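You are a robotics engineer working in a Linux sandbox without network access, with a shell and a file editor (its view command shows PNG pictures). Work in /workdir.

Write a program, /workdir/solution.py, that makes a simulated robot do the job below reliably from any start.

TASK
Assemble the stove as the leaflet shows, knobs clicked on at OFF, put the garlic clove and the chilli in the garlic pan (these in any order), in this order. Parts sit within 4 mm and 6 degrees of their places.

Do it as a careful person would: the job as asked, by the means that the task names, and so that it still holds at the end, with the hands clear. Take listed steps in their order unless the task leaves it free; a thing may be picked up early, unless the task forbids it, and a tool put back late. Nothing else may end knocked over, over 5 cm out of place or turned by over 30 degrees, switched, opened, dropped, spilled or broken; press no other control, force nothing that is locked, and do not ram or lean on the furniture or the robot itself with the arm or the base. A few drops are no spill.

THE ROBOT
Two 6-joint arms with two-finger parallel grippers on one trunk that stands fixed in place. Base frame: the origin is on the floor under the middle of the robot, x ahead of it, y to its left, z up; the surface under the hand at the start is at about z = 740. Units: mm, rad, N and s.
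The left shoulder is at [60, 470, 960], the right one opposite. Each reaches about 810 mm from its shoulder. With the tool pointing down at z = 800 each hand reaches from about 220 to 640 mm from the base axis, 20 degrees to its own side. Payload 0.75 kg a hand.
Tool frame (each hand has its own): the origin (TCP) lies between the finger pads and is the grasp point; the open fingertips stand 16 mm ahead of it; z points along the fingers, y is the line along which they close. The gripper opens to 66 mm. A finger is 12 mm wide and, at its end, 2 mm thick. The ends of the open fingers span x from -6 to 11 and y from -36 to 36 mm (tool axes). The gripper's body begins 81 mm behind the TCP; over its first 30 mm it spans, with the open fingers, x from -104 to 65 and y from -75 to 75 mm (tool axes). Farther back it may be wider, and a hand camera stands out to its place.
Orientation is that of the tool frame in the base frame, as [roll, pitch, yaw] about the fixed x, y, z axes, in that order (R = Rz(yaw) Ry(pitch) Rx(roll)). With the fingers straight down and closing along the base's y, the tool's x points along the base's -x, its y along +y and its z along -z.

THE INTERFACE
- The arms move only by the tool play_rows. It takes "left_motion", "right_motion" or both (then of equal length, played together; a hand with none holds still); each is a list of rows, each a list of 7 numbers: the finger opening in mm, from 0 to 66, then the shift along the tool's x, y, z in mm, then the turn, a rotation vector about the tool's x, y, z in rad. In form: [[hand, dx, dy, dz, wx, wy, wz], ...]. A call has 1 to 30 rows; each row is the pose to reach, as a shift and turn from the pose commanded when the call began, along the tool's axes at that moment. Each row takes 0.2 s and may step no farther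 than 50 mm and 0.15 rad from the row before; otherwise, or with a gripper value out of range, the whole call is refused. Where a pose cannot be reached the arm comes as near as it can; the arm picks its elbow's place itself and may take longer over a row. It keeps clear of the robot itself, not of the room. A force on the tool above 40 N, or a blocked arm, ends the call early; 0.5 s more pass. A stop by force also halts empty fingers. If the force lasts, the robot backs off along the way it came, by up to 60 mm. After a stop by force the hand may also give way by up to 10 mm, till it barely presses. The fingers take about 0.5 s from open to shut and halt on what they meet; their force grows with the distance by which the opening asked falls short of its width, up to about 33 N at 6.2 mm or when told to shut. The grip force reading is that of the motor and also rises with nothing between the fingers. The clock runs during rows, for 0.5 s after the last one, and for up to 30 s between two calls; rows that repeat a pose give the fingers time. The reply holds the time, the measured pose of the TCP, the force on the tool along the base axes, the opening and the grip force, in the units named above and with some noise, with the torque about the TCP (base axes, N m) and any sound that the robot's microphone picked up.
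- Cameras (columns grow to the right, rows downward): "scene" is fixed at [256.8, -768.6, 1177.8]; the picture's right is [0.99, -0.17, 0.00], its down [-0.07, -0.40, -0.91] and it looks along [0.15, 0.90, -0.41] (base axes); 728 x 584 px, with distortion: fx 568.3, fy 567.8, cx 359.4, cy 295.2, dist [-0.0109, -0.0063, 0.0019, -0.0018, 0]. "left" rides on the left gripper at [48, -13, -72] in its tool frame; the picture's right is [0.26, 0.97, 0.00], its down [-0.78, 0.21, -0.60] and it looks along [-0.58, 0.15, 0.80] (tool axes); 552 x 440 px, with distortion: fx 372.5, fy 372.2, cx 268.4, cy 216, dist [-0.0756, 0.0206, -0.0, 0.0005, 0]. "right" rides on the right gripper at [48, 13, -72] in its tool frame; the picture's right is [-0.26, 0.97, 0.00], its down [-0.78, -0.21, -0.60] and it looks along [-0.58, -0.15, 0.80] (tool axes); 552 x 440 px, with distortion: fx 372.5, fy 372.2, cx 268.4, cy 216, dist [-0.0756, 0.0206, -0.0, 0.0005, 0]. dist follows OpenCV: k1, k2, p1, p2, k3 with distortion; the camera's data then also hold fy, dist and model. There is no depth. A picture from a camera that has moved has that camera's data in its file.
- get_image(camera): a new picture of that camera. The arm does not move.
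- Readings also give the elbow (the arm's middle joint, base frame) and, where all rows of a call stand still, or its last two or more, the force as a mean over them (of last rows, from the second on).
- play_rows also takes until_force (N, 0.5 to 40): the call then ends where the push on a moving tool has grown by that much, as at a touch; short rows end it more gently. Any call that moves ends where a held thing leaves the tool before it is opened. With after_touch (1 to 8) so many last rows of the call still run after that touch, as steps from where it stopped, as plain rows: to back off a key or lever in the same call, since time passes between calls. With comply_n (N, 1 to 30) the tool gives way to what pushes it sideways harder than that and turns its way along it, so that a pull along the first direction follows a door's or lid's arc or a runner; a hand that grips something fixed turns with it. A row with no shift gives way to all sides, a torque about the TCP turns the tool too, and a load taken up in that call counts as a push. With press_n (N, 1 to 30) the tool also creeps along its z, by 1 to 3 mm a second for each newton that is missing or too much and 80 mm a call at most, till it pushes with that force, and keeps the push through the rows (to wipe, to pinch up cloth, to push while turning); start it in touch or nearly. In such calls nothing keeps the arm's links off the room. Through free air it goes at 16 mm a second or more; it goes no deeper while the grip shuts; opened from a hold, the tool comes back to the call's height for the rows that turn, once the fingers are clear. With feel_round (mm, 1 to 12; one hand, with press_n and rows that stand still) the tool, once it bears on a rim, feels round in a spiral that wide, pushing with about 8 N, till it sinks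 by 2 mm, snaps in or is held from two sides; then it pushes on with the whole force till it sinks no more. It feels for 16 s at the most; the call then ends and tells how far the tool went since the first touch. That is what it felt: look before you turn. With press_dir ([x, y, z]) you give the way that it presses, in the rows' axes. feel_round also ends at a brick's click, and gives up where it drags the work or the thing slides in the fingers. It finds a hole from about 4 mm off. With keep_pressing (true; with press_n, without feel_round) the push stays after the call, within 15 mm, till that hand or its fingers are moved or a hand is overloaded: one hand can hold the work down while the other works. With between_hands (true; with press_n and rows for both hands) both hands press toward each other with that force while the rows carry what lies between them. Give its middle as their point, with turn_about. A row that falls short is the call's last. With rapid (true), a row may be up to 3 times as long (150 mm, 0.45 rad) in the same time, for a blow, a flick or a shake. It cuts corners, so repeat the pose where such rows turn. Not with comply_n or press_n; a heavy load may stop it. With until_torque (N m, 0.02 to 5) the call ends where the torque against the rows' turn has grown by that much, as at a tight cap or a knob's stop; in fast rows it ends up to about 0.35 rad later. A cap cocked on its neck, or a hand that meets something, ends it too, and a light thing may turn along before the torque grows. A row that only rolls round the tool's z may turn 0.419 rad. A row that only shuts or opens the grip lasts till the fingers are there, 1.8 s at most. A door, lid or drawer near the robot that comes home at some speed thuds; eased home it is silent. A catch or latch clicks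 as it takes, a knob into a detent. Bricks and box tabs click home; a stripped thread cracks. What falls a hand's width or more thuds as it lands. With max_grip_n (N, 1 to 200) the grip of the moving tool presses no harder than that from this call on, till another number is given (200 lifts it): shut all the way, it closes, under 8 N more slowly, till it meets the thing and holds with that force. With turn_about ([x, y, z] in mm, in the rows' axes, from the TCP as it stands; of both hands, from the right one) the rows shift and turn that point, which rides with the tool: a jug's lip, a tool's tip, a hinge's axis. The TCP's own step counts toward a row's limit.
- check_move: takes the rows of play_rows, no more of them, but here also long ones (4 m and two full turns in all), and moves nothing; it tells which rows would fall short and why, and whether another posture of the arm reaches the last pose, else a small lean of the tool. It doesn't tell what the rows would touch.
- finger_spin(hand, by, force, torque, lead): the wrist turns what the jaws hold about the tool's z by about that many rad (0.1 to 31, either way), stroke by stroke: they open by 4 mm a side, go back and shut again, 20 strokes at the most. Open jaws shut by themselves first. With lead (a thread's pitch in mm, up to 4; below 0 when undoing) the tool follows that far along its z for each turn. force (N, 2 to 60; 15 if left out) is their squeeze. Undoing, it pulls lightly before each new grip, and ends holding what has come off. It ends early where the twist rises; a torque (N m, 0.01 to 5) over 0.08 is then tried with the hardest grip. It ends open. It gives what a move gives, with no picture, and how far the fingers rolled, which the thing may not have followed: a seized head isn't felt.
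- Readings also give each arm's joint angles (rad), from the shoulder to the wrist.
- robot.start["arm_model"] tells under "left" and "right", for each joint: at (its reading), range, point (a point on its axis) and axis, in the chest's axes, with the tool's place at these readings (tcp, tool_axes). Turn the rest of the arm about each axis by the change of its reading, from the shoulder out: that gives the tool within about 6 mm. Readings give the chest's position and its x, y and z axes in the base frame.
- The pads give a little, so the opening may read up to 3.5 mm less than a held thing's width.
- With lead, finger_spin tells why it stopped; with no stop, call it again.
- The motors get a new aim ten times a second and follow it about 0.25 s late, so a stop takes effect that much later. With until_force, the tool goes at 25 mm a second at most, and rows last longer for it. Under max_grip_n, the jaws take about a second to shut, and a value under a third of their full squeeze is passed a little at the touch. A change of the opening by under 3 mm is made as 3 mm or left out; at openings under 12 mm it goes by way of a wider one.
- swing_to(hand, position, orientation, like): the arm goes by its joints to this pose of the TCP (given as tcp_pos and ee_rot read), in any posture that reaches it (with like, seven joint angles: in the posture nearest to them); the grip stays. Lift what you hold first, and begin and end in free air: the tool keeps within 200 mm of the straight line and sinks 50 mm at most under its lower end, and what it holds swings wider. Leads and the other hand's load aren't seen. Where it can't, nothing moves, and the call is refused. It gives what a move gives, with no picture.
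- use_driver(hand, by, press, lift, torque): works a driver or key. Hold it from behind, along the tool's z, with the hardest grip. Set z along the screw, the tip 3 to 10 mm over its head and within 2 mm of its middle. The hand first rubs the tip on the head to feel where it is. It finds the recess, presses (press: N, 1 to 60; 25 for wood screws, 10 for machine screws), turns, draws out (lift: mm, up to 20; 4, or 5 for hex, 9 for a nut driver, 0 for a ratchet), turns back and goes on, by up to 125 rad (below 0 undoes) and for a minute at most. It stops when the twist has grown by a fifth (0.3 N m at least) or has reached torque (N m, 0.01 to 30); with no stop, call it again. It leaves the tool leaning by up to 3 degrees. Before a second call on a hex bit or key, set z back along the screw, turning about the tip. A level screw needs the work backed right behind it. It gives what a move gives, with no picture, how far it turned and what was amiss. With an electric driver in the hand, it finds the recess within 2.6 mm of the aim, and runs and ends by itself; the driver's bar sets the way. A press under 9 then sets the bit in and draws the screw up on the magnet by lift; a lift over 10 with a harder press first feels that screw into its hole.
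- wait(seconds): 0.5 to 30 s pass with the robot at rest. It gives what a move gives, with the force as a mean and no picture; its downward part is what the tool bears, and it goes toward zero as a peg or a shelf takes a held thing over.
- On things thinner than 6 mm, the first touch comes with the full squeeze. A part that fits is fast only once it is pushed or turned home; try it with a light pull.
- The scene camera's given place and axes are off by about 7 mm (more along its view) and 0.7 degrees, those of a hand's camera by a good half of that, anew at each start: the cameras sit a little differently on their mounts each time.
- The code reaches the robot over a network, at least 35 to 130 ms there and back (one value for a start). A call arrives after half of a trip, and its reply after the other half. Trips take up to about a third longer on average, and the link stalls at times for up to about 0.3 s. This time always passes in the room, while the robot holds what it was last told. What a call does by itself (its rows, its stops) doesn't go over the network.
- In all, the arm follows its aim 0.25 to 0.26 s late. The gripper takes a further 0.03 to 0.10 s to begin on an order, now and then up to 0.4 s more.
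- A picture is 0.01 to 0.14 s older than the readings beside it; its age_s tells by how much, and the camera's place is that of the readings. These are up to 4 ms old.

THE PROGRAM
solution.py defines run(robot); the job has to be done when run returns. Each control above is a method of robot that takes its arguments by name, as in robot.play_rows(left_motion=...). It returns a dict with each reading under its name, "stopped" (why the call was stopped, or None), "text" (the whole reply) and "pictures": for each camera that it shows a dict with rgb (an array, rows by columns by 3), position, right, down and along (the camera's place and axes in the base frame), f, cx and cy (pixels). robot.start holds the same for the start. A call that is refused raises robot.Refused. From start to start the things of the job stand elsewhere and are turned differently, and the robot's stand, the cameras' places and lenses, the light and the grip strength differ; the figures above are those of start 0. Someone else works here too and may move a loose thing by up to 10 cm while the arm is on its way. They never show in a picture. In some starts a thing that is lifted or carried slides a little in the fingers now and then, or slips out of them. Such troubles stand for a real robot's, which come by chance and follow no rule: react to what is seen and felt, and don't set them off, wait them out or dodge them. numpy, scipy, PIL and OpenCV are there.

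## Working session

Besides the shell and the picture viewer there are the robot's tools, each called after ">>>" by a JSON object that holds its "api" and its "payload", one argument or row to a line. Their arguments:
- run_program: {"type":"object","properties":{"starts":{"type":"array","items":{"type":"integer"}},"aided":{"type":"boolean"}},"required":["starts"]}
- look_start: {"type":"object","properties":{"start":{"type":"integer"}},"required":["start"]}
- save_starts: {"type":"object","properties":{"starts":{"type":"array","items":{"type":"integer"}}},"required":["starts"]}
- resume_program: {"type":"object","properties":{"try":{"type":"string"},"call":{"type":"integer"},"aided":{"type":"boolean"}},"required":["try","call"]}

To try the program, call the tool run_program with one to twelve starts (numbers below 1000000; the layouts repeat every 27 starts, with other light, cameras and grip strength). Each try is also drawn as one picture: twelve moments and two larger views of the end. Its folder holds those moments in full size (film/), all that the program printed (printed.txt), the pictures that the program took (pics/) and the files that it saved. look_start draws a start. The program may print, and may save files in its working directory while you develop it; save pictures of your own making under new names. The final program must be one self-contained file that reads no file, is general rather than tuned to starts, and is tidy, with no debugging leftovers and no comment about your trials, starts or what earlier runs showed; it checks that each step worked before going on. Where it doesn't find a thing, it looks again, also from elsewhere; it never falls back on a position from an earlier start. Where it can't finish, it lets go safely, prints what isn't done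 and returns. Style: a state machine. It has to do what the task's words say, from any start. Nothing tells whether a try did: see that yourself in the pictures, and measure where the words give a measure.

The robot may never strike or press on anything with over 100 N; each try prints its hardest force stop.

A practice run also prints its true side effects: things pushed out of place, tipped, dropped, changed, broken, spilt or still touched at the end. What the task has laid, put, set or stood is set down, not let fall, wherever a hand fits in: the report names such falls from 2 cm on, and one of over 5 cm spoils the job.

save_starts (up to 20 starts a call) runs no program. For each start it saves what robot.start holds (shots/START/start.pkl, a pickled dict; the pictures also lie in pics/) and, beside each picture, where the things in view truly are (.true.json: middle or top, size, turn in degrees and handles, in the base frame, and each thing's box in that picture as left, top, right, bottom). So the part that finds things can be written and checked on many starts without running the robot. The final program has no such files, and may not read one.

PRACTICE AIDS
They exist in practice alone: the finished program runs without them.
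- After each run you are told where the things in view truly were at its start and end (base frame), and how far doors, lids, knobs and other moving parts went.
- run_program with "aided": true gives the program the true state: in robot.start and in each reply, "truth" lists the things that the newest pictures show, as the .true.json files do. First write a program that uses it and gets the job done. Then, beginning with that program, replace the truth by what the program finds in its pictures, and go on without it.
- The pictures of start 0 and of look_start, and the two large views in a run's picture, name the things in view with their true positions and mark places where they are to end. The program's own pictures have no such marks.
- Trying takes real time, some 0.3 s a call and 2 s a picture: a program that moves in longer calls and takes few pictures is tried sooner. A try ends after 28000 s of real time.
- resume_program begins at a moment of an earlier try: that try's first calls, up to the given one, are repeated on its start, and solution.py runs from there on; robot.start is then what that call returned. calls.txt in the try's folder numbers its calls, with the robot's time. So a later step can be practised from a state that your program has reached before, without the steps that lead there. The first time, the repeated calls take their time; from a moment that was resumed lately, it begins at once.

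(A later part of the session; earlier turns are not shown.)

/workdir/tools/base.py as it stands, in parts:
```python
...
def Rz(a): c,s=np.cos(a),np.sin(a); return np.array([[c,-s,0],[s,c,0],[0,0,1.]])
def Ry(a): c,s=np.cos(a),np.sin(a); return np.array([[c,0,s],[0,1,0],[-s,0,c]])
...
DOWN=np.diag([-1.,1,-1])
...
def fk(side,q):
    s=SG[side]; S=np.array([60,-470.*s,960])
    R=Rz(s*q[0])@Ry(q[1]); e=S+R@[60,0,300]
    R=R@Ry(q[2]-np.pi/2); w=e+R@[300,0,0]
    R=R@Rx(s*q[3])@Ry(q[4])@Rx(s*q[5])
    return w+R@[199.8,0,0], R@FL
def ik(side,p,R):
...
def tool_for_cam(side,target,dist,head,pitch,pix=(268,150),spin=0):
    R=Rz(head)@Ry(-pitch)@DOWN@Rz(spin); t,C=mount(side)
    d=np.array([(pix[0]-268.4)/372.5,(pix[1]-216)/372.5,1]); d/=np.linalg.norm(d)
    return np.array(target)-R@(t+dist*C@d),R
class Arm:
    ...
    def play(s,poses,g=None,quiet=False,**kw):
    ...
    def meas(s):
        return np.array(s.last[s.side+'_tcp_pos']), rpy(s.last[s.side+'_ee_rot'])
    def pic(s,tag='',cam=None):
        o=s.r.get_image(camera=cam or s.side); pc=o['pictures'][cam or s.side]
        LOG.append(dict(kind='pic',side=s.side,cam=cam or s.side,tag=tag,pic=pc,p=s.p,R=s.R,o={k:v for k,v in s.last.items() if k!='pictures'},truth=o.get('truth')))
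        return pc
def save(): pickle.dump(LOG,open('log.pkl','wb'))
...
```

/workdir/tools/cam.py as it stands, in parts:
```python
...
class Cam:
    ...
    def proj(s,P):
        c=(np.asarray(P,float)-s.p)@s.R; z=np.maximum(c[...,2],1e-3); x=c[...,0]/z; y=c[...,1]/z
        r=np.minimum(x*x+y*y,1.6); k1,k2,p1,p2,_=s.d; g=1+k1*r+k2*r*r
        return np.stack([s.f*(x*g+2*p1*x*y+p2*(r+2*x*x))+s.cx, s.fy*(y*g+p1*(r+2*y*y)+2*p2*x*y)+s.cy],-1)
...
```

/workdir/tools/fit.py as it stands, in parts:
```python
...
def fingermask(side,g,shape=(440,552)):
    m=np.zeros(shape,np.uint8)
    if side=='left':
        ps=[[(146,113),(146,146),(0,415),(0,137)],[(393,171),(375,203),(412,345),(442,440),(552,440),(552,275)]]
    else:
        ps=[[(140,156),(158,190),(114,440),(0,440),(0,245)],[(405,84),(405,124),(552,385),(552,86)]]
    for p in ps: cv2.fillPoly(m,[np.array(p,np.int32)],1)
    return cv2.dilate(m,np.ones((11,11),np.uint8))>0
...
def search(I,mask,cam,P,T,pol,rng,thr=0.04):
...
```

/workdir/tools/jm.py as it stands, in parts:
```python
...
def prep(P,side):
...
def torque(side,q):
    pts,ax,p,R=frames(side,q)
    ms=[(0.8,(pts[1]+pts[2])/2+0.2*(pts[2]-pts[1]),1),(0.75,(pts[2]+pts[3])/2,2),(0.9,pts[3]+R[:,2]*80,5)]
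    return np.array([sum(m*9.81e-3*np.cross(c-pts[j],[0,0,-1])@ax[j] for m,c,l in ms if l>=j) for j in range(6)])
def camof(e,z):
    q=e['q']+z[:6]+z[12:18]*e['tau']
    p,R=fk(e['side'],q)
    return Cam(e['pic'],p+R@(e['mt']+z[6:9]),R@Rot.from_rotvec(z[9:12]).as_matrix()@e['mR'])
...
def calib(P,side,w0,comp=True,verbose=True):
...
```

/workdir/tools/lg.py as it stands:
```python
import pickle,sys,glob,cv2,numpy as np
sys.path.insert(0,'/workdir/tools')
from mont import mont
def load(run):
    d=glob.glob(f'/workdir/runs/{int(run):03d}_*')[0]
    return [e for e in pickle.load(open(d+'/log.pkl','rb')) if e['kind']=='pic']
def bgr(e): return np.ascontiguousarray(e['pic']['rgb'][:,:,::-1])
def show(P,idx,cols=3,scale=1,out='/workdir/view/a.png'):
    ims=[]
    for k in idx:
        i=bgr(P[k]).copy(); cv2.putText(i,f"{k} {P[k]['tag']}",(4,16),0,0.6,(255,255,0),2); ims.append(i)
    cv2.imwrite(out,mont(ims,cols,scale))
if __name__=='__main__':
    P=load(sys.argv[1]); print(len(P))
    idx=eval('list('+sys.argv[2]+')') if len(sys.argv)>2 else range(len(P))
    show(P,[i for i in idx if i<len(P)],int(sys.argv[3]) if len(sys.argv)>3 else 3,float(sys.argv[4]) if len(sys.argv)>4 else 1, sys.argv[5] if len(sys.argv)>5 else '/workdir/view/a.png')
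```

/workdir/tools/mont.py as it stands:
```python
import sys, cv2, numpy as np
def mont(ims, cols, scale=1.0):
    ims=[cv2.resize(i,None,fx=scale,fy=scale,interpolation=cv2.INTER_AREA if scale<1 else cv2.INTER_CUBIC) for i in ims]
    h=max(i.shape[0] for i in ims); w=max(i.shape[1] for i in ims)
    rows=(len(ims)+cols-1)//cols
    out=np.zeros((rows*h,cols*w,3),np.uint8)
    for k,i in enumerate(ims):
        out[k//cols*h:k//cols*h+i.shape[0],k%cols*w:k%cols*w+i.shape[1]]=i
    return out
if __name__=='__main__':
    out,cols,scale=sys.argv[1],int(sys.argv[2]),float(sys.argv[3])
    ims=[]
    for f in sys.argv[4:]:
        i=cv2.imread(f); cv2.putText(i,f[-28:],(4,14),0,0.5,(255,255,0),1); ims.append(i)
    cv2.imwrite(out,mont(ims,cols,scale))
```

```bash
cd /workdir; cat > body.py <<'E'
OUT=open('out.txt','w')
def P_(*a): print(*a,file=OUT,flush=True)
class JArm(Arm):
    def sync(s,p,R):
        o=s.r.swing_to(hand=s.side,position=[float(x) for x in p],orientation=[float(x) for x in Rot.from_matrix(R).as_euler('xyz')])
        s.p=np.array(p,float); s.R=R; s.last=o; P_('swing',o['clock'],o['text'][-200:].replace('\n','|'),(1000*(s.q()-ik(s.side,s.p,s.R))).round(0))
        s.up=-np.array([6,10,10,4,8,4])*1e-3; s.dn=-s.up
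    def q(s): return ik(s.side,*s.meas())
    def jgo(s,p,R,g=None,step=35,tol=0.0012):
        p0,R0=s.meas(); w=Rot.from_matrix(R0.T@R).as_rotvec(); p=np.array(p,float)
        n=int(max(1,np.ceil(np.linalg.norm(p-p0)/step),np.ceil(np.linalg.norm(w)/0.1)))
        q0=s.q(); qp=q0; qc=ik(s.side,s.p,s.R); lag=q0-qc; d=np.zeros(6); poses=[]
        for k in range(1,n+1):
            q=ik(s.side,p0+(p-p0)*k/n,R0@Rot.from_rotvec(w*k/n).as_matrix())
            if q is None or abs(q[5])>3 or q[4]>2.17: P_('unreach',p); return None
            mv=np.abs(q-qp)>tol; d=np.where(mv,np.sign(q-qp),d); lag=np.where(mv,np.where(d>0,s.up,s.dn),lag); qp=np.where(mv,q,qp)
            qc=qp-lag; poses.append(fk(s.side,qc))
        while poses:
            o=s.play(poses[:30],g,quiet=True); poses=poses[30:]
        q1=s.q(); l=q1-qc
        s.up=np.where(d>0,l,s.up); s.dn=np.where(d<0,l,s.dn)
        mp,mR=s.meas()
        P_(s.side,n,'err',(mp-p).round(1),'eq',(1000*(q1-q)).round(0),'d',d.astype(int),'mv',(1000*(q1-q0)).round(0),'lag',(1000*l).round(0))
        return o
def run(robot):
    try: run2(robot)
    finally: save()
def run2(robot):
    L=JArm(robot,'left'); R=JArm(robot,'right')
    T={t['name']:t for t in robot.start['truth']}
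    st=T['table stove body']; c=np.array(st['centre']); c[2]=810; Rs=Rz(np.radians(st['yaw']+90))
    R.sync([330,-300,1000],DOWN); L.sync([360,200,1000],DOWN)
    k=0
    for y in (-130,0,130):
        for x,dist,head,pitch in ((0,330,0,-0.4),(0,330,-0.7,-0.1),(0,300,0.5,-0.3),(-60,230,0,-0.5),(0,260,0,0.2)):
            p,Rr=tool_for_cam('left',c+Rs@[x,y,0],dist,head,pitch,(268,170))
            if p[2]<865: continue
            if L.jgo(p,Rr):
                k+=1
                if k%3==0:
                    for i in range(4): L.jgo(p,Rr)
                L.pic('stove')
    L.jgo([400,300,950],DOWN)
    for i in range(3): L.jgo([400,300,950],DOWN)
    for z in (940,930,920,910,905,900): L.jgo([400,300,z],DOWN)
    for p in ([401,300,900],[401,301,900],[400,300,900],[398,298,900]):
        for i in range(2): L.jgo(p,DOWN)
    lf=np.array([T['garlic pan']['centre'][0],T['pan']['top'][1] if 'pan' in T else 200,0])
    L.jgo([600,c[1],960],Ry(-0.45)@DOWN); L.pic('leaflet')
    L.jgo([350,450,1000],DOWN)
    for p,head,pitch in (([330,-120,980],0.9,0.0),([330,-120,960],1.3,0.2),([400,-120,1000],1.2,0.1),([300,-50,1000],0.7,-0.2),([450,-150,900],1.5,0.3),([300,-50,900],0.6,0.1),([300,-100,1000],0.3,-0.2),([380,-250,950],0.8,0.2),([380,-250,980],0.2,-0.3),([500,-250,930],0.4,0)):
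        p=np.array(p,float); p[1]+=(c[1]-287)*0.7
        if R.jgo(p,Rz(head)@Ry(-pitch)@DOWN): R.pic('stove')
E
cat tools/base.py body.py > solution.py
```

```text
(no output)
```

>>> {"api": "run_program", "payload": {
  "starts": [0,1,18,23],
  "aided": true
}}

```text
start 0: the program ran to its end; ended at 92 s after 87 calls; force stops 0; side effects: none; picture: runs/005_start0/film.png
truly, at the start (base frame, mm): table stove body middle [429.0, 287.0, 780.0], turned -89.0 degrees; drip bowl middle [627.0, -80.0, 757.0], turned -91.0 degrees; large burner head middle [330.0, -31.0, 766.0], turned -91.0 degrees; large burner cap middle [430.0, -194.0, 749.0], turned -91.0 degrees; pan support middle [605.0, 669.0, 761.0], turned -93.0 degrees; drip bowl middle [455.0, -78.0, 757.0], turned -91.0 degrees; small burner head middle [665.0, -200.0, 766.0], turned -91.0 degrees; small burner cap middle [329.0, -111.0, 749.0], turned -91.0 degrees; pan support middle [397.0, 679.0, 761.0], turned -93.0 degrees; stirring spoon middle [575.0, -262.0, 757.0], turned -91.0 degrees; garlic pan middle [717.0, 193.0, 770.0], turned -91.0 degrees; stove knob middle [328.0, -186.0, 756.0], turned -66.0 degrees; stove knob middle [327.0, -251.0, 756.0], turned -131.0 degrees; garlic clove middle [501.0, -198.0, 753.0], turned -21.0 degrees; pan top [717.0, 257.0, 744.0], turned -91.0 degrees; chilli middle [586.0, -198.0, 752.0], turned 4.0 degrees
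truly, at the end (base frame, mm): table stove body middle [429.0, 287.0, 780.0], turned -89.0 degrees; drip bowl middle [627.0, -80.0, 757.0], turned -91.0 degrees; large burner head middle [330.0, -31.0, 766.0], turned -91.0 degrees; large burner cap middle [430.0, -194.0, 749.0], turned -91.0 degrees; pan support middle [605.0, 669.0, 761.0], turned -93.0 degrees; drip bowl middle [455.0, -78.0, 757.0], turned -91.0 degrees; small burner head middle [665.0, -200.0, 766.0], turned -91.0 degrees; small burner cap middle [329.0, -111.0, 749.0], turned -91.0 degrees; pan support middle [397.0, 679.0, 761.0], turned -93.0 degrees; stirring spoon middle [575.0, -262.0, 757.0], turned -91.0 degrees; garlic pan middle [717.0, 193.0, 770.0], turned -91.0 degrees; stove knob middle [328.0, -186.0, 756.0], turned -66.0 degrees; stove knob middle [327.0, -251.0, 756.0], turned -131.0 degrees; garlic clove middle [501.0, -198.0, 753.0], turned -21.0 degrees; pan top [717.0, 257.0, 744.0], turned -91.0 degrees; chilli middle [586.0, -198.0, 752.0], turned 4.0 degrees

start 1: the program ran to its end; ended at 84 s after 85 calls; force stops 0; side effects: none; picture: runs/005_start1/film.png
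truly, at the start (base frame, mm): table stove body middle [411.0, 182.0, 780.0], turned -94.0 degrees; drip bowl middle [630.0, -175.0, 757.0], turned -90.0 degrees; large burner head middle [333.0, -130.0, 766.0], turned -90.0 degrees; large burner cap middle [435.0, -292.0, 749.0], turned -90.0 degrees; pan support middle [610.0, 584.0, 761.0], turned -90.0 degrees; drip bowl middle [458.0, -175.0, 757.0], turned -90.0 degrees; small burner head middle [670.0, -295.0, 766.0], turned -90.0 degrees; small burner cap middle [333.0, -210.0, 749.0], turned -90.0 degrees; pan support middle [402.0, 583.0, 761.0], turned -90.0 degrees; stirring spoon middle [581.0, -358.0, 757.0], turned -90.0 degrees; garlic pan middle [706.0, 193.0, 770.0], turned -90.0 degrees; stove knob middle [333.0, -285.0, 756.0], turned -65.0 degrees; stove knob middle [333.0, -350.0, 756.0], turned -130.0 degrees; garlic clove middle [506.0, -295.0, 753.0], turned -20.0 degrees; pan top [705.0, 257.0, 744.0], turned -90.0 degrees; chilli middle [591.0, -294.0, 752.0], turned 5.0 degrees
truly, at the end (base frame, mm): table stove body middle [411.0, 182.0, 780.0], turned -94.0 degrees; drip bowl middle [630.0, -175.0, 757.0], turned -90.0 degrees; large burner head middle [333.0, -130.0, 766.0], turned -90.0 degrees; large burner cap middle [435.0, -292.0, 749.0], turned -90.0 degrees; pan support middle [610.0, 584.0, 761.0], turned -90.0 degrees; drip bowl middle [458.0, -175.0, 757.0], turned -90.0 degrees; small burner head middle [670.0, -295.0, 766.0], turned -90.0 degrees; small burner cap middle [333.0, -210.0, 749.0], turned -90.0 degrees; pan support middle [402.0, 583.0, 761.0], turned -90.0 degrees; stirring spoon middle [581.0, -358.0, 757.0], turned -90.0 degrees; garlic pan middle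 [706.0, 193.0, 770.0], turned -90.0 degrees; stove knob middle [333.0, -285.0, 756.0], turned -65.0 degrees; stove knob middle [333.0, -350.0, 756.0], turned -130.0 degrees; garlic clove middle [506.0, -295.0, 753.0], turned -20.0 degrees; pan top [705.0, 257.0, 744.0], turned -90.0 degrees; chilli middle [591.0, -294.0, 752.0], turned 5.0 degrees

start 18: the program ran to its end; ended at 86 s after 83 calls; force stops 0; side effects: none; picture: runs/005_start18/film.png
truly, at the start (base frame, mm): table stove body middle [373.0, 140.0, 780.0], turned -84.0 degrees; drip bowl middle [580.0, -225.0, 757.0], turned -90.0 degrees; large burner head middle [283.0, -180.0, 766.0], turned -90.0 degrees; large burner cap middle [385.0, -342.0, 749.0], turned -90.0 degrees; pan support middle [561.0, 532.0, 761.0], turned -93.0 degrees; drip bowl middle [408.0, -225.0, 757.0], turned -90.0 degrees; small burner head middle [620.0, -345.0, 766.0], turned -90.0 degrees; small burner cap middle [283.0, -260.0, 749.0], turned -90.0 degrees; pan support middle [353.0, 543.0, 761.0], turned -93.0 degrees; stirring spoon middle [531.0, -408.0, 757.0], turned -90.0 degrees; garlic pan middle [663.0, 57.0, 770.0], turned -92.0 degrees; stove knob middle [283.0, -335.0, 756.0], turned -65.0 degrees; stove knob middle [283.0, -400.0, 756.0], turned -130.0 degrees; garlic clove middle [456.0, -345.0, 753.0], turned -20.0 degrees; pan top [665.0, 121.0, 744.0], turned -92.0 degrees; chilli middle [541.0, -344.0, 752.0], turned 5.0 degrees
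truly, at the end (base frame, mm): table stove body middle [373.0, 140.0, 780.0], turned -84.0 degrees; drip bowl middle [580.0, -225.0, 757.0], turned -90.0 degrees; large burner head middle [283.0, -180.0, 766.0], turned -90.0 degrees; large burner cap middle [385.0, -342.0, 749.0], turned -90.0 degrees; pan support middle [561.0, 532.0, 761.0], turned -93.0 degrees; drip bowl middle [408.0, -225.0, 757.0], turned -90.0 degrees; small burner head middle [620.0, -345.0, 766.0], turned -90.0 degrees; small burner cap middle [283.0, -260.0, 749.0], turned -90.0 degrees; pan support middle [353.0, 543.0, 761.0], turned -93.0 degrees; stirring spoon middle [531.0, -408.0, 757.0], turned -90.0 degrees; garlic pan middle [663.0, 57.0, 770.0], turned -92.0 degrees; stove knob middle [283.0, -335.0, 756.0], turned -65.0 degrees; stove knob middle [283.0, -400.0, 756.0], turned -130.0 degrees; garlic clove middle [456.0, -345.0, 753.0], turned -20.0 degrees; chilli middle [541.0, -344.0, 752.0], turned 5.0 degrees; burner parts tray middle [455.0, -290.0, 746.0], turned -90.0 degrees

start 23: the program ran to its end; ended at 91 s after 87 calls; force stops 0; side effects: none; picture: runs/005_start23/film.png
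truly, at the start (base frame, mm): table stove body middle [437.0, 345.0, 780.0], turned -86.0 degrees; drip bowl middle [631.0, -35.0, 757.0], turned -92.0 degrees; large burner head middle [335.0, 20.0, 766.0], turned -92.0 degrees; large burner cap middle [432.0, -146.0, 749.0], turned -92.0 degrees; pan support middle [609.0, 730.0, 761.0], turned -90.0 degrees; drip bowl middle [459.0, -29.0, 757.0], turned -92.0 degrees; small burner head middle [667.0, -156.0, 766.0], turned -92.0 degrees; small burner cap middle [333.0, -60.0, 749.0], turned -92.0 degrees; pan support middle [401.0, 730.0, 761.0], turned -90.0 degrees; stirring spoon middle [575.0, -216.0, 757.0], turned -92.0 degrees; garlic pan middle [707.0, 249.0, 770.0], turned 89.0 degrees; stove knob middle [330.0, -135.0, 756.0], turned -67.0 degrees; stove knob middle [328.0, -200.0, 756.0], turned -132.0 degrees; garlic clove middle [502.0, -151.0, 753.0], turned -22.0 degrees; pan top [706.0, 185.0, 744.0], turned 89.0 degrees; chilli middle [588.0, -152.0, 752.0], turned 3.0 degrees
truly, at the end (base frame, mm): table stove body middle [437.0, 345.0, 780.0], turned -86.0 degrees; drip bowl middle [631.0, -35.0, 757.0], turned -92.0 degrees; large burner head middle [335.0, 20.0, 766.0], turned -92.0 degrees; large burner cap middle [432.0, -146.0, 749.0], turned -92.0 degrees; pan support middle [609.0, 730.0, 761.0], turned -90.0 degrees; drip bowl middle [459.0, -29.0, 757.0], turned -92.0 degrees; small burner head middle [667.0, -156.0, 766.0], turned -92.0 degrees; small burner cap middle [333.0, -60.0, 749.0], turned -92.0 degrees; pan support middle [401.0, 730.0, 761.0], turned -90.0 degrees; stirring spoon middle [575.0, -216.0, 757.0], turned -92.0 degrees; garlic pan middle [707.0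, 249.0, 770.0], turned 89.0 degrees; stove knob middle [330.0, -135.0, 756.0], turned -67.0 degrees; stove knob middle [328.0, -200.0, 756.0], turned -132.0 degrees; garlic clove middle [502.0, -151.0, 753.0], turned -22.0 degrees; pan top [706.0, 185.0, 744.0], turned 89.0 degrees; chilli middle [588.0, -152.0, 752.0], turned 3.0 degrees
```

```bash
cd /workdir; cut -c1-170 runs/005_start1/out.txt | sed -n '1,2p;5,9p;12,16p;34,58p'
```

```text
swing 1.3 ight_joint angles: [0.559, -0.087, 0.0, 1.897, 0.0, 1.358, 0.552]|right_elbow: [88.0, -453.0, 1263.9]|chest position: [0.1, -0.2, 960.1]|chest axes: [[1.0, 0.0,
swing 2.8 ight_joint angles: [0.559, -0.089, 0.0, 1.901, 0.0, 1.354, 0.552]|right_elbow: [88.0, -453.0, 1263.9]|chest position: [0.1, -0.2, 960.1]|chest axes: [[1.0, 0.0,
unreach [ 383.188   13.501 1018.022]
left 8 err [ 2.7  0.6 -3.3] eq [ -3.  19. -27.  -3.  11.   0.] d [-1  1 -1  1  1  1] mv [-134.  530. -623.  378.  284.  690.] lag [ 3. 20.  1. -6.  5. -4.]
left 7 err [ -3.    1.3 -15. ] eq [  1.  20.  16.   7. -11.  -2.] d [ 1 -1  1 -1 -1  1] mv [ 311. -502.  898. -590. -768.  225.] lag [-3. 30.  6. 11. -3. -6.]
left 1 err [-1.3  3.1 -6.1] eq [ 2.  2. 17. -6. -4.  2.] d [-1 -1 -1 -1  1  1] mv [  0. -18.   1. -13.   7.   4.] lag [ 5. 32. 17.  5.  1. -3.]
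left 1 err [-1.9  0.7 -1.6] eq [-1. -1.  5.  9.  0. -6.] d [-1 -1 -1  1  1 -1] mv [ -3.  -3. -11.  15.   4.  -8.] lag [ 4. 32. 23.  4.  1.  1.]
left 7 err [1.9 3.7 3.2] eq [ -6. -22.  23. -12. -19.   1.] d [-1  1 -1  1  1 -1] mv [-495.  164. -591.  459.  804. -431.] lag [ -1.  -5.  41. -10. -17.   2.]
left 8 err [-0.3  2.1  3.2] eq [ -4. -14.   6.   0.  -4.   2.] d [ 1 -1  1 -1 -1 -1] mv [ 105. -539.  832. -262. -492. -704.] lag [-7. 18. 12.  2. -7.  4.]
left 13 err [-0.4 -4.9  0.9] eq [  8.  10. -19.   2.   5.  -1.] d [-1  1 -1  1 -1  1] mv [ -87.  388. -477.  273.  113. 1121.] lag [ 7.  5. 22. -8. -2. -4.]
left 1 err [ 2.8 -0.3 -2.1] eq [ -5.  14. -14.   4.   6.   0.] d [-1 -1  1 -1 -1  0] mv [-13.   4.   5.   2.   1.   1.] lag [ 2. 32. -2.  6.  4. -3.]
left 1 err [-0.1  0.  -1.7] eq [ 3. -1.  6. -7. -6.  5.] d [ 1 -1  1 -1 -1  0] mv [  8. -14.  20. -11. -12.   5.] lag [-5. 31.  4. -1. -2.  1.]
left 3 err [-1.7  1.1 -1.6] eq [-0. -4. 11. -1. -7.  1.] d [-1  1 -1  1  1 -1] mv [-223.  303. -373.  139.  225. -293.] lag [ 4. -2. 30. -4. -6.  3.]
left 1 err [ 1.4 -0.5  0.3] eq [-2.  5. -8.  3.  5. -1.] d [ 0  1 -1  0  1 -1] mv [ -2.  10. -20.   3.  12.  -3.] lag [ 3.  3. 21. -0. -1.  2.]
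left 1 err [-0.2  0.5 -2.4] eq [  4.   6.   0. -11.   1.  11.] d [ 1 -1  1 -1 -1  1] mv [  6.   1.   9. -14.  -4.  12.] lag [-4. 25. -2.  1.  5. -6.]
left 1 err [-1.3 -0.5 -1.8] eq [ 2.  0.  6.  2. -5.  3.] d [-1 -1  0  1  0 -1] mv [-3. -6.  6. 12. -6. -8.] lag [ 6. 25.  4. -2. -1.  5.]
left 1 err [ 0.4  0.5 -0.4] eq [-2.  0.  1.  2. -2. -1.] d [-1  1  1 -1 -1 -1] mv [ -4.  12.  15.   0. -29.  -4.] lag [ 4.  4. -1.  2.  3.  4.]
left 1 err [0.4 0.6 0.8] eq [-3. -1. -1.  2.  2. -2.] d [ 1  1  1 -1 -1  1] mv [ -0.  11.  17.   0. -28.  -0.] lag [-7.  3. -2.  4.  4. -8.]
left 1 err [-0.2  0.8 -0.5] eq [-2. -1.  4.  2. -3. -1.] d [ 1  1  1 -1 -1  1] mv [  0.  13.  23.   0. -36.   0.] lag [-9.  1.  2.  5.  1. -9.]
left 1 err [ 0.  -0.3 -0.2] eq [ 3.  4. -5. -5.  7.  1.] d [ 1  1  1 -1 -1  1] mv [  6.  20.   8.  -7. -22.   2.] lag [-6.  5. -3.  0.  8. -8.]
left 1 err [-0.5  0.2 -0.2] eq [ 3. -2.  3. -5. -3.  5.] d [-1  1  1  1 -1  0] mv [ -1.   2.  16.  -0. -25.   4.] lag [ 6.  3.  0. -7.  5. -5.]
left 1 err [ 0.1 -1.2 -0.7] eq [ 1.  2. -0.  4. -3.  6.] d [-1  1  1  1 -1 -1] mv [ -1.  12.   4.   9. -16.   1.] lag [ 7.  5. -0. -4.  2. 10.]
left 1 err [ 1.3 -0.6  0.6] eq [-1.  1. -4.  3. -1. -4.] d [-1  0 -1 -1  1 -1] mv [ -4.   2.  -8.  -1.   4. -11.] lag [ 6.  7. 17.  3. -2.  5.]
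left 1 err [0.  0.1 0.1] eq [ 2.  0. -1. -4.  1.  3.] d [ 1 -1  1 -1  0  1] mv [ 3. -1.  4. -7.  2.  7.] lag [-5. 25. -1. -1.  0. -5.]
left 1 err [-0.1 -0.4  0. ] eq [ 2.  1. -2. -1.  2.  1.] d [-1 -1  1  1 -1 -1] mv [-2. -0.  1.  3.  0. -5.] lag [ 7. 26. -2. -5.  4.  6.]
left 1 err [0.6 0.6 0.1] eq [-1.  1. -1. -2.  0. -2.] d [-1  0  1  0 -1  0] mv [-3. -1.  1. -1. -2. -2.] lag [ 6. 26. -3. -6.  4.  4.]
left 1 err [ 0.5  0.  -0.2] eq [-0.  3. -3. -1.  2. -1.] d [ 1 -1  1  1  0  1] mv [5. 1. 0. 1. 1. 4.] lag [-5. 29. -6. -6.  5. -6.]
left 1 err [-0.8  0.2 -0.4] eq [ 1.  1.  0. -2.  3.  1.] d [ 0 -1  1  0 -1  0] mv [ 2. -2.  3. -1.  1.  2.] lag [-3. 30. -6. -7.  8. -4.]
left 1 err [ 0.2 -0.3 -0.7] eq [-0.  1.  1.  1. -4. -2.] d [ 1 -1  1  1 -1  1] mv [ 6. -2.  4.  3. -8.  4.] lag [-5. 31. -5. -5.  4. -8.]
left 1 err [-2.1  0.2  0.2] eq [ 1. -5.  6.  3.  1.  6.] d [0 0 0 0 1 1] mv [ 1. -6.  5.  2.  4.  8.] lag [-4. 25.  0. -3. -1. -3.]
left 7 err [-2.3 -0.6 -5.3] eq [-0.  2. 11. 11. -3. -2.] d [ 1  1 -1 -1  1  1] mv [  95.  506. -949. -251.   76.  149.] lag [-5.  7. 28.  9. -4. -4.]
left 11 err [-0.2 -1.3  5. ] eq [  2.  -6. -11.   3.  14.   7.] d [-1 -1  1  1  1 -1] mv [-495. -901. 1050.  251.  213. -549.] lag [  9.  25. -16.  -1.  10.  13.]
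right 9 err [-0.9  0.3 -8.4] eq [ 2. 17.  6. -0. -5.  6.] d [ 1  1 -1  0 -1 -1] mv [ 241.  224. -200.    0.  -30. -650.] lag [-4.  7. 16. -0.  2. 10.]
right 5 err [-2.6 -2.1 -9.3] eq [ 2. 17.  8. -4.  4.  2.] d [-1 -1  1  1 -1 -1] mv [ -54.  -84.  194.  117. -266. -509.] lag [ 8. 27. -2. -8.  6. 11.]
right 3 err [-0.2 -4.5 -0.2] eq [-9. -4.  6.  2.  6. -9.] d [-1  1 -1 -1  1  1] mv [ -95.  164. -397.  -61.  294.   47.] lag [ -1.   3.  23.   6.  -2. -13.]
right 6 err [-1.9  1.5  0. ] eq [ 2. -5.  7.  8. -9.  4.] d [ 1  1 -1  1  1  1] mv [ 294.  137. -193.    1.  320.  807.] lag [ -2.  -2.  29.  -1. -11.  -9.]
right 10 err [ 3.2  0.8 -1.1] eq [  1.   9. -11.  -6.  -1.  -9.] d [-1  1 -1  1 -1 -1] mv [ -491.     6.   358.   250.  -686. -1458.] lag [ 0.  7. 18. -6.  5.  3.]
```

```bash
cd /workdir; python3 - <<'E'
import re
s=open('tools/lg.py').read()
s=s.replace("""def load(run):
    d=glob.glob(f'/workdir/runs/{int(run):03d}_*')[0]""","""def rdir(run):
    r=str(run).split('_')
    return glob.glob(f'/workdir/runs/{int(r[0]):03d}_start'+(r[1] if len(r)>1 else '*'))[0]
def load(run):
    d=rdir(run)""")
open('tools/lg.py','w').write(s)
E
cat > tools/c2.py <<'E'
from jm import *
import json
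for st in (0,1,18,23):
    A=load(f'5_{st}'); t=[t for t in json.load(open(f'/workdir/shots/{st}/pics/000_scene.true.json'))['things'] if 'body' in t['name']][0]
    w0=np.array([*t['centre'][:2],810,np.radians(t['yaw']+90)]); print(st,w0)
    for side in ('left','right'):
        P=prep([e for e in A if e['tag']=='stove'],side)
        z=calib(P,side,w0,True,False)
E
cd tools; python3 c2.py; cd ..; python3 - <<'E'
import sys; sys.path.insert(0,'tools')
from lg import *
P=[]
for st in (0,1,18,23): P+=[e for e in load(f'5_{st}') if e['tag']=='leaflet']
P+=[e for e in load('5_1') if e['side']=='right'][:8]
show(P,range(len(P)),4,0.9)
E
```

```text
0 [429.    287.    810.      0.017]
left med px 0.29 dq [-7.  4.  1. 23. 32.  6.] mt [-0.5  0.9  1.8] mr [-2.  4. -1.] c [ 0.  -0.3 -1.5 10.   3.3 -0. ] w [-4.648  0.054 -0.399 -0.001]
right med px 0.22 dq [ -1.  -9.   7.  27. -30.   5.] mt [-5.7 -3.5  5.9] mr [-2. -8.  1.] c [-0.   0.4 -1.2 14.7 -6.3 -0. ] w [0.14  0.275 1.026 0.005]
1 [411.   182.   810.    -0.07]
left med px 0.42 dq [ 19.  11. -12. -46.  -4. -21.] mt [1.4 2.4 2.7] mr [-7.  5.  0.] c [ 0.  -0.5  2.   5.6  0.1 -0. ] w [-0.202  0.157  0.206  0.001]
right med px 0.44 dq [  6. -21. -13. -26.   5.  -2.] mt [1.4 4.1 3.7] mr [ 4.  2. -1.] c [-0.   1.4  4.2 72.4 25.7 -0. ] w [-0.059 -5.237 -0.317 -0.003]
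18 [373.    140.    810.      0.105]
left med px 0.34 dq [-4. -3. -4.  5. 44. 21.] mt [-3.4  0.6  5. ] mr [-7. 12. -1.] c [-0.  -0.3 -1.  12.2  1.9 -0. ] w [-6.593  0.035  0.313  0.003]
right med px 0.25 dq [ -1.  -8.  19.  45. -48.  -4.] mt [ 3.6 -4.5 -2.9] mr [-9.  0.  0.] c [ 0.   0.8 -3.1 -2.6 -5.8 -0. ] w [ 0.082  4.607 -1.099  0.014]
23 [437.   345.   810.     0.07]
left med px 0.38 dq [ 34.  10. -14. -82. -28.  88.] mt [-4.9 -0.1  7.5] mr [-9.  2. -1.] c [-0.  -0.3  5.   9.7  1.  -0. ] w [ 1.733 -0.06  -5.178  0.   ]
right med px 0.31 dq [ 12.  -2.   6. -28. -23.  -3.] mt [-4.1 -0.2  4.9] mr [ 6.  4. -0.] c [-0.   0.3  0.6 10.   5.8 -0. ] w [-0.039 -2.991 -3.35   0.007]
```

View /workdir/view/a.png

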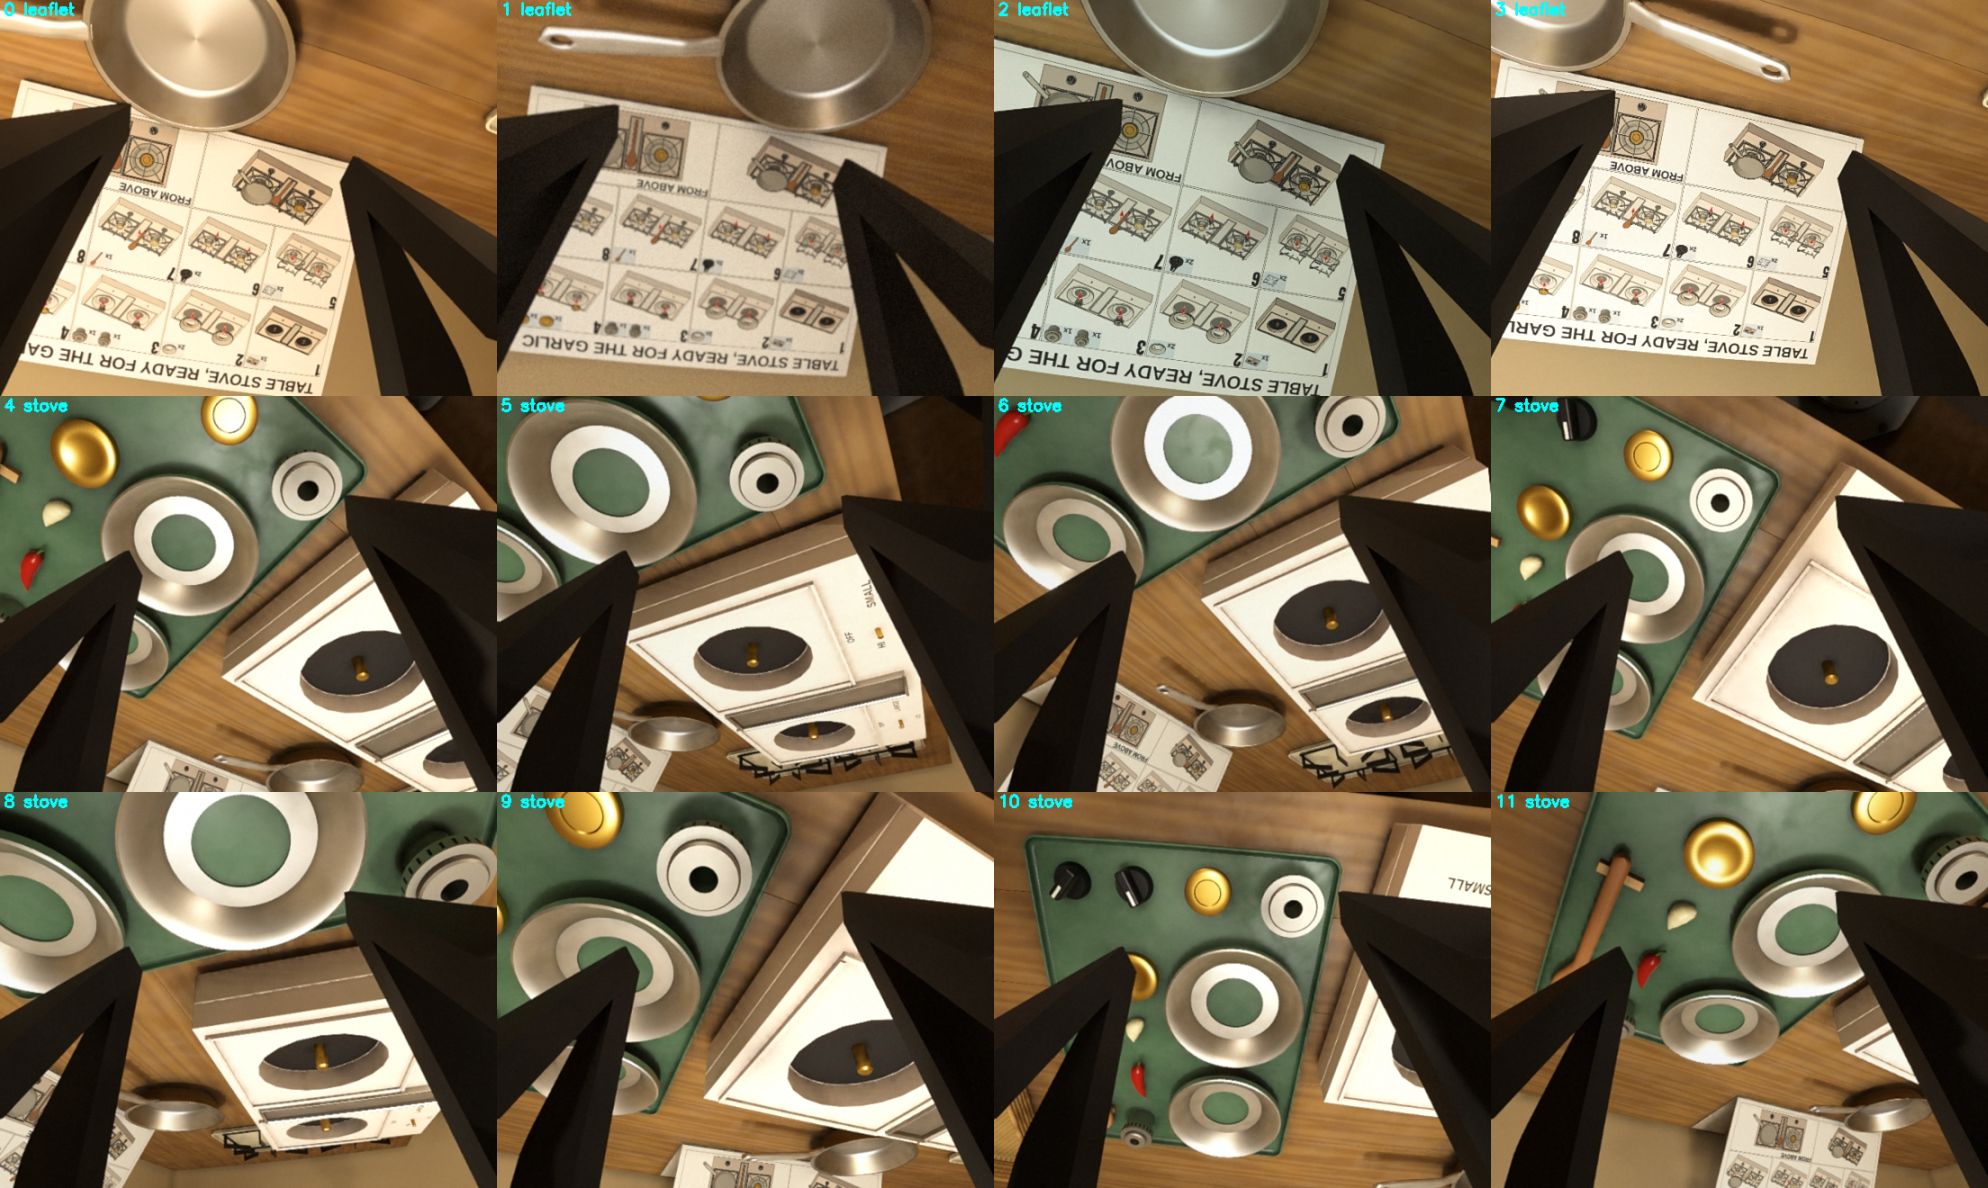

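```bash
cd /workdir; cat > tools/parts.py <<'E'
from jm import *
A=load('5_0'); w0=np.array([429,287,810,np.radians(1)])
Z={}
for side in ('left','right'):
    Z[side]=calib(prep([e for e in A if e['tag']=='stove'],side),side,w0,False,False)
B=load(4)
for side in Z:
    for e in prep(B,side)+prep(A,side):
        e['tau']=torque(side,e['q']); e['ct']=camof(e,Z[side]); del e['I']
pickle.dump((A,B,Z),open('/workdir/view/s0.pkl','wb'))
E
cd tools; python3 parts.py; cd ..; python3 - <<'E'
import sys; sys.path.insert(0,'tools')
from jm import *
A,B,Z=pickle.load(open('view/s0.pkl','rb'))
def crop(e,p,w=90,s=3):
    u,v=e['ct'].proj(p).astype(int); im=cv2.copyMakeBorder(bgr(e),200,200,200,200,0)[v+200-w:v+200+w,u+200-w:u+200+w][::-1,::-1]
    im=(255*(im/255.)**0.6).astype(np.uint8)
    return cv2.resize(im,(480,480),interpolation=cv2.INTER_CUBIC)
ims=[crop(B[35],[330,-31,770]),crop(B[37],[330,-31,770]),crop(B[45],[665,-200,770],70),crop(B[41],[665,-200,770],45),
crop(B[37],[329,-111,750],75),crop(B[41],[430,-194,750]),crop(B[39],[328,-186,757],75),crop(B[39],[327,-251,757],75),
crop(B[39],[455,-78,757],115),crop(B[37],[455,-78,757],140),crop(B[23],[325,155,815],30),crop(B[22],[460,157,800],45)]
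cv2.imwrite('view/a.png',mont(ims,4))
E
```

```text
left med px 0.33 dq [-6.  1. -2. 22. 31.  7.] mt [-0.1  0.8  0.6] mr [-1.  2. -1.] c [-0. -0. -0.  0. -0. -0.] w [-4.92   0.057  0.861 -0.002]
right med px 0.26 dq [  3.   1.  -3.  25. -34.   7.] mt [-6.5 -3.9  5.9] mr [-3. -7.  1.] c [ 0.  0. -0.  0. -0.  0.] w [ 0.086  3.468 -0.23   0.006]
```

View /workdir/view/a.png

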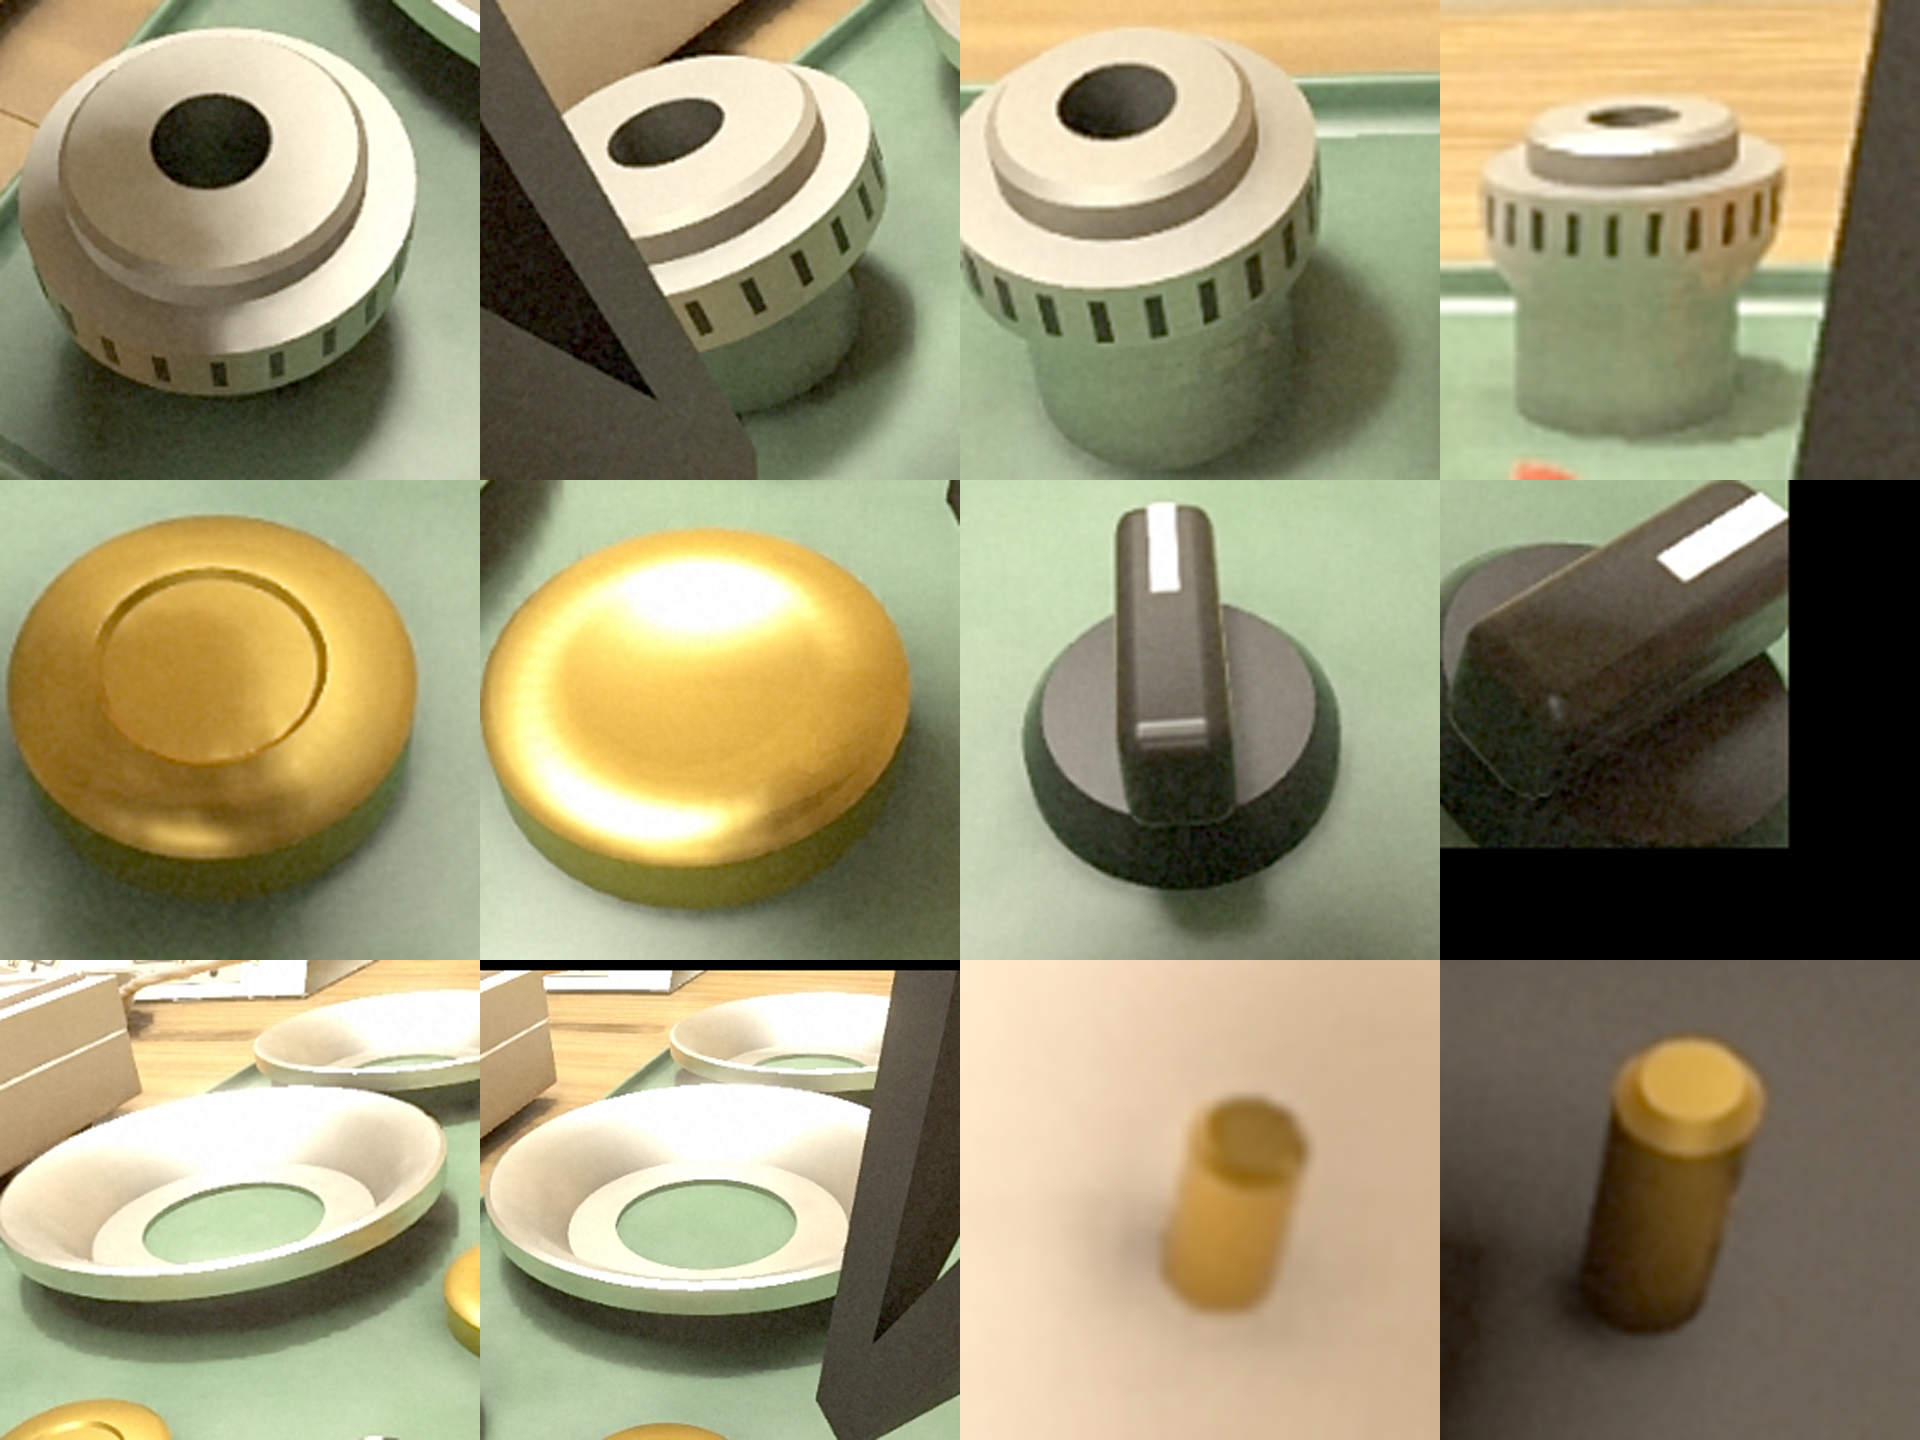

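```bash
cd /workdir; cat > tools/circ.py <<'E'
from jm import *
A,B,Z=pickle.load(open('/workdir/view/s0.pkl','rb'))
def ring(c,r,z,n=48):
    a=np.arange(n)*2*np.pi/n
    return np.c_[c[0]+r*np.cos(a),c[1]+r*np.sin(a),np.full(n,z)],np.c_[-np.sin(a),np.cos(a),0*a]
def csearch(e,cam,M,T,rng):
    rgb=e['pic']['rgb'].astype(np.float32); I=np.log(cv2.GaussianBlur(rgb[...,e.get('ch',0)],(0,0),0.6)+25)
    return search(I,fingermask(e['side'],66),cam,M,T,np.zeros(len(M)),rng,0.03)
def fitc(name,views,c,circs,rngs=(14,10,6,4,3,2,2),first=None):
    # circs: (r,z,zfree,vis) vis: 'all','near','far'
    D=np.array([[k[0],k[1]] for k in circs],float); D0=D.copy(); X=np.zeros((len(views),3)); ims=[]
    def pts(D,e,x,use):
        Ms=[];Ts=[];vs=[]
        for i,((r,z),k) in enumerate(zip(D,circs)):
            M,T=ring(c,r,z); M=M+x; d=e['ct'].p[:2]-c[:2]; cs=((M[:,:2]-c[:2]-x[:2])@d)/r/np.linalg.norm(d); h=np.linalg.norm(d)
            v={'all':cs>-2,'near':cs>r/h+0.1,'far':cs<min(r/h-0.1,0.0)}[k[3]]&(use is None or i in use)
            Ms.append(M);Ts.append(T);vs.append(v)
        return np.vstack(Ms),np.vstack(Ts),np.concatenate(vs)
    for it,rng in enumerate(rngs):
        obs=[]
        for e,x in zip(views,X):
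            M,T,v=pts(D,e,x,first if it<3 else None); uv,n,ok=csearch(e,e['ct'],M,T,rng); obs.append((uv,n,ok&v))
        def f(y):
            DD=y[:D.size].reshape(D.shape); XX=y[D.size:].reshape(-1,3); r=[]
            for e,x,(uv,n,ok) in zip(views,XX,obs): r.append(((e['ct'].proj(pts(DD,e,x,None)[0][ok])-uv[ok])*n[ok]).sum(1))
            return np.r_[np.concatenate(r),(DD-D0)[:,0]/(0.05 if it<2 else 2),(DD-D0)[:,1]/np.array([2 if k[2] and it>1 else 0.01 for k in circs]),(XX-XX.mean(0)).ravel()/1.0,XX.mean(0)/[5,5,1]]
        s=least_squares(f,np.r_[D.ravel(),X.ravel()],loss='soft_l1',f_scale=max(0.4,rng/6),max_nfev=15); D=s.x[:D.size].reshape(D.shape); X=s.x[D.size:].reshape(-1,3)
    print(name,D.round(1).tolist(),'off',X.mean(0).round(1),X.std(0).round(1),np.median(np.abs(s.fun)).round(2))
    for e,x in list(zip(views,X))[:3]:
        M,T,v=pts(D,e,x,None); uv=e['ct'].proj(M[v]); lo=uv.min(0)-8; sz=(uv.max(0)+8-lo).max(); k=320/sz
        im=cv2.warpAffine(bgr(e),np.array([[k,0,-lo[0]*k],[0,k,-lo[1]*k]]),(320,320),flags=cv2.INTER_CUBIC)
        for p in (uv-lo)*k: cv2.circle(im,tuple(p.round().astype(int)),1,(255,0,255),-1)
        ims.append(im[::-1,::-1])
    return ims
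R5=[e for e in A if e['side']=='right']
if __name__=='__main__':
    ims=[]
    ims+=fitc('Lhead',[B[35],B[36],B[37],R5[0],R5[3],R5[5],R5[6]],np.array([330,-31.]),[(8,787.5,0,'all'),(28,781.5,1,'all'),(20.5,787.5,0,'far'),(21.5,781.5,1,'near'),(28,771,1,'near')],first=[0,1])
    ims+=fitc('Shead',[B[45],B[46],B[41],R5[9]],np.array([665,-200.]),[(6.5,787.5,0,'all'),(22,781.5,1,'all'),(14.5,787.5,0,'far'),(15.5,781.5,1,'near'),(16,744,0,'near')],first=[0,1],rngs=(10,8,5,3,2,2,2))
    ims+=fitc('bowl',[B[43],B[44],B[37],B[39],R5[0],R5[1],R5[2],R5[6]],np.array([455,-78.]),[(76,770,1,'all'),(32,746,1,'far'),(50,746,1,'far'),(76,765,1,'near')],first=[0,1,2])
    for e in B+A: e['ch']=0
    ims+=fitc('Scap',[B[37],B[38],B[40],R5[0],R5[3],R5[6]],np.array([329,-111.]),[(23,751,1,'all'),(12.5,755,0,'all')],first=[0])
    ims+=fitc('Lcap',[B[41],B[42],B[39],R5[0],R5[3],R5[7]],np.array([430,-194.]),[(29,751,1,'all')],first=[0])
    cv2.imwrite('/workdir/view/a.png',mont(ims,6))
E
cd tools; python3 circ.py
```

```text
Lhead [[8.1, 787.5], [28.1, 780.9], [19.9, 787.5], [21.3, 781.0], [27.5, 769.4]] off [ 2.4  4.  -0. ] [0.3 0.3 0.2] 0.2
Shead [[10.0, 787.5], [19.4, 782.3], [14.8, 787.5], [18.4, 782.2], [19.5, 744.0]] off [ 7.1  3.  -3.3] [0.2 0.7 1.2] 0.72
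bowl [[75.7, 769.5], [32.9, 746.1], [51.1, 746.0], [75.6, 761.4]] off [ 2.3  5.5 -0.4] [0.9 0.6 1.6] 0.16
Scap [[21.9, 752.2], [12.7, 755.0]] off [ 2.3  2.6 -4.1] [1.8 1.3 4.3] 0.47
Lcap [[28.2, 754.5]] off [2.2 4.2 0.2] [2.1 1.2 1.6] 0.45
```

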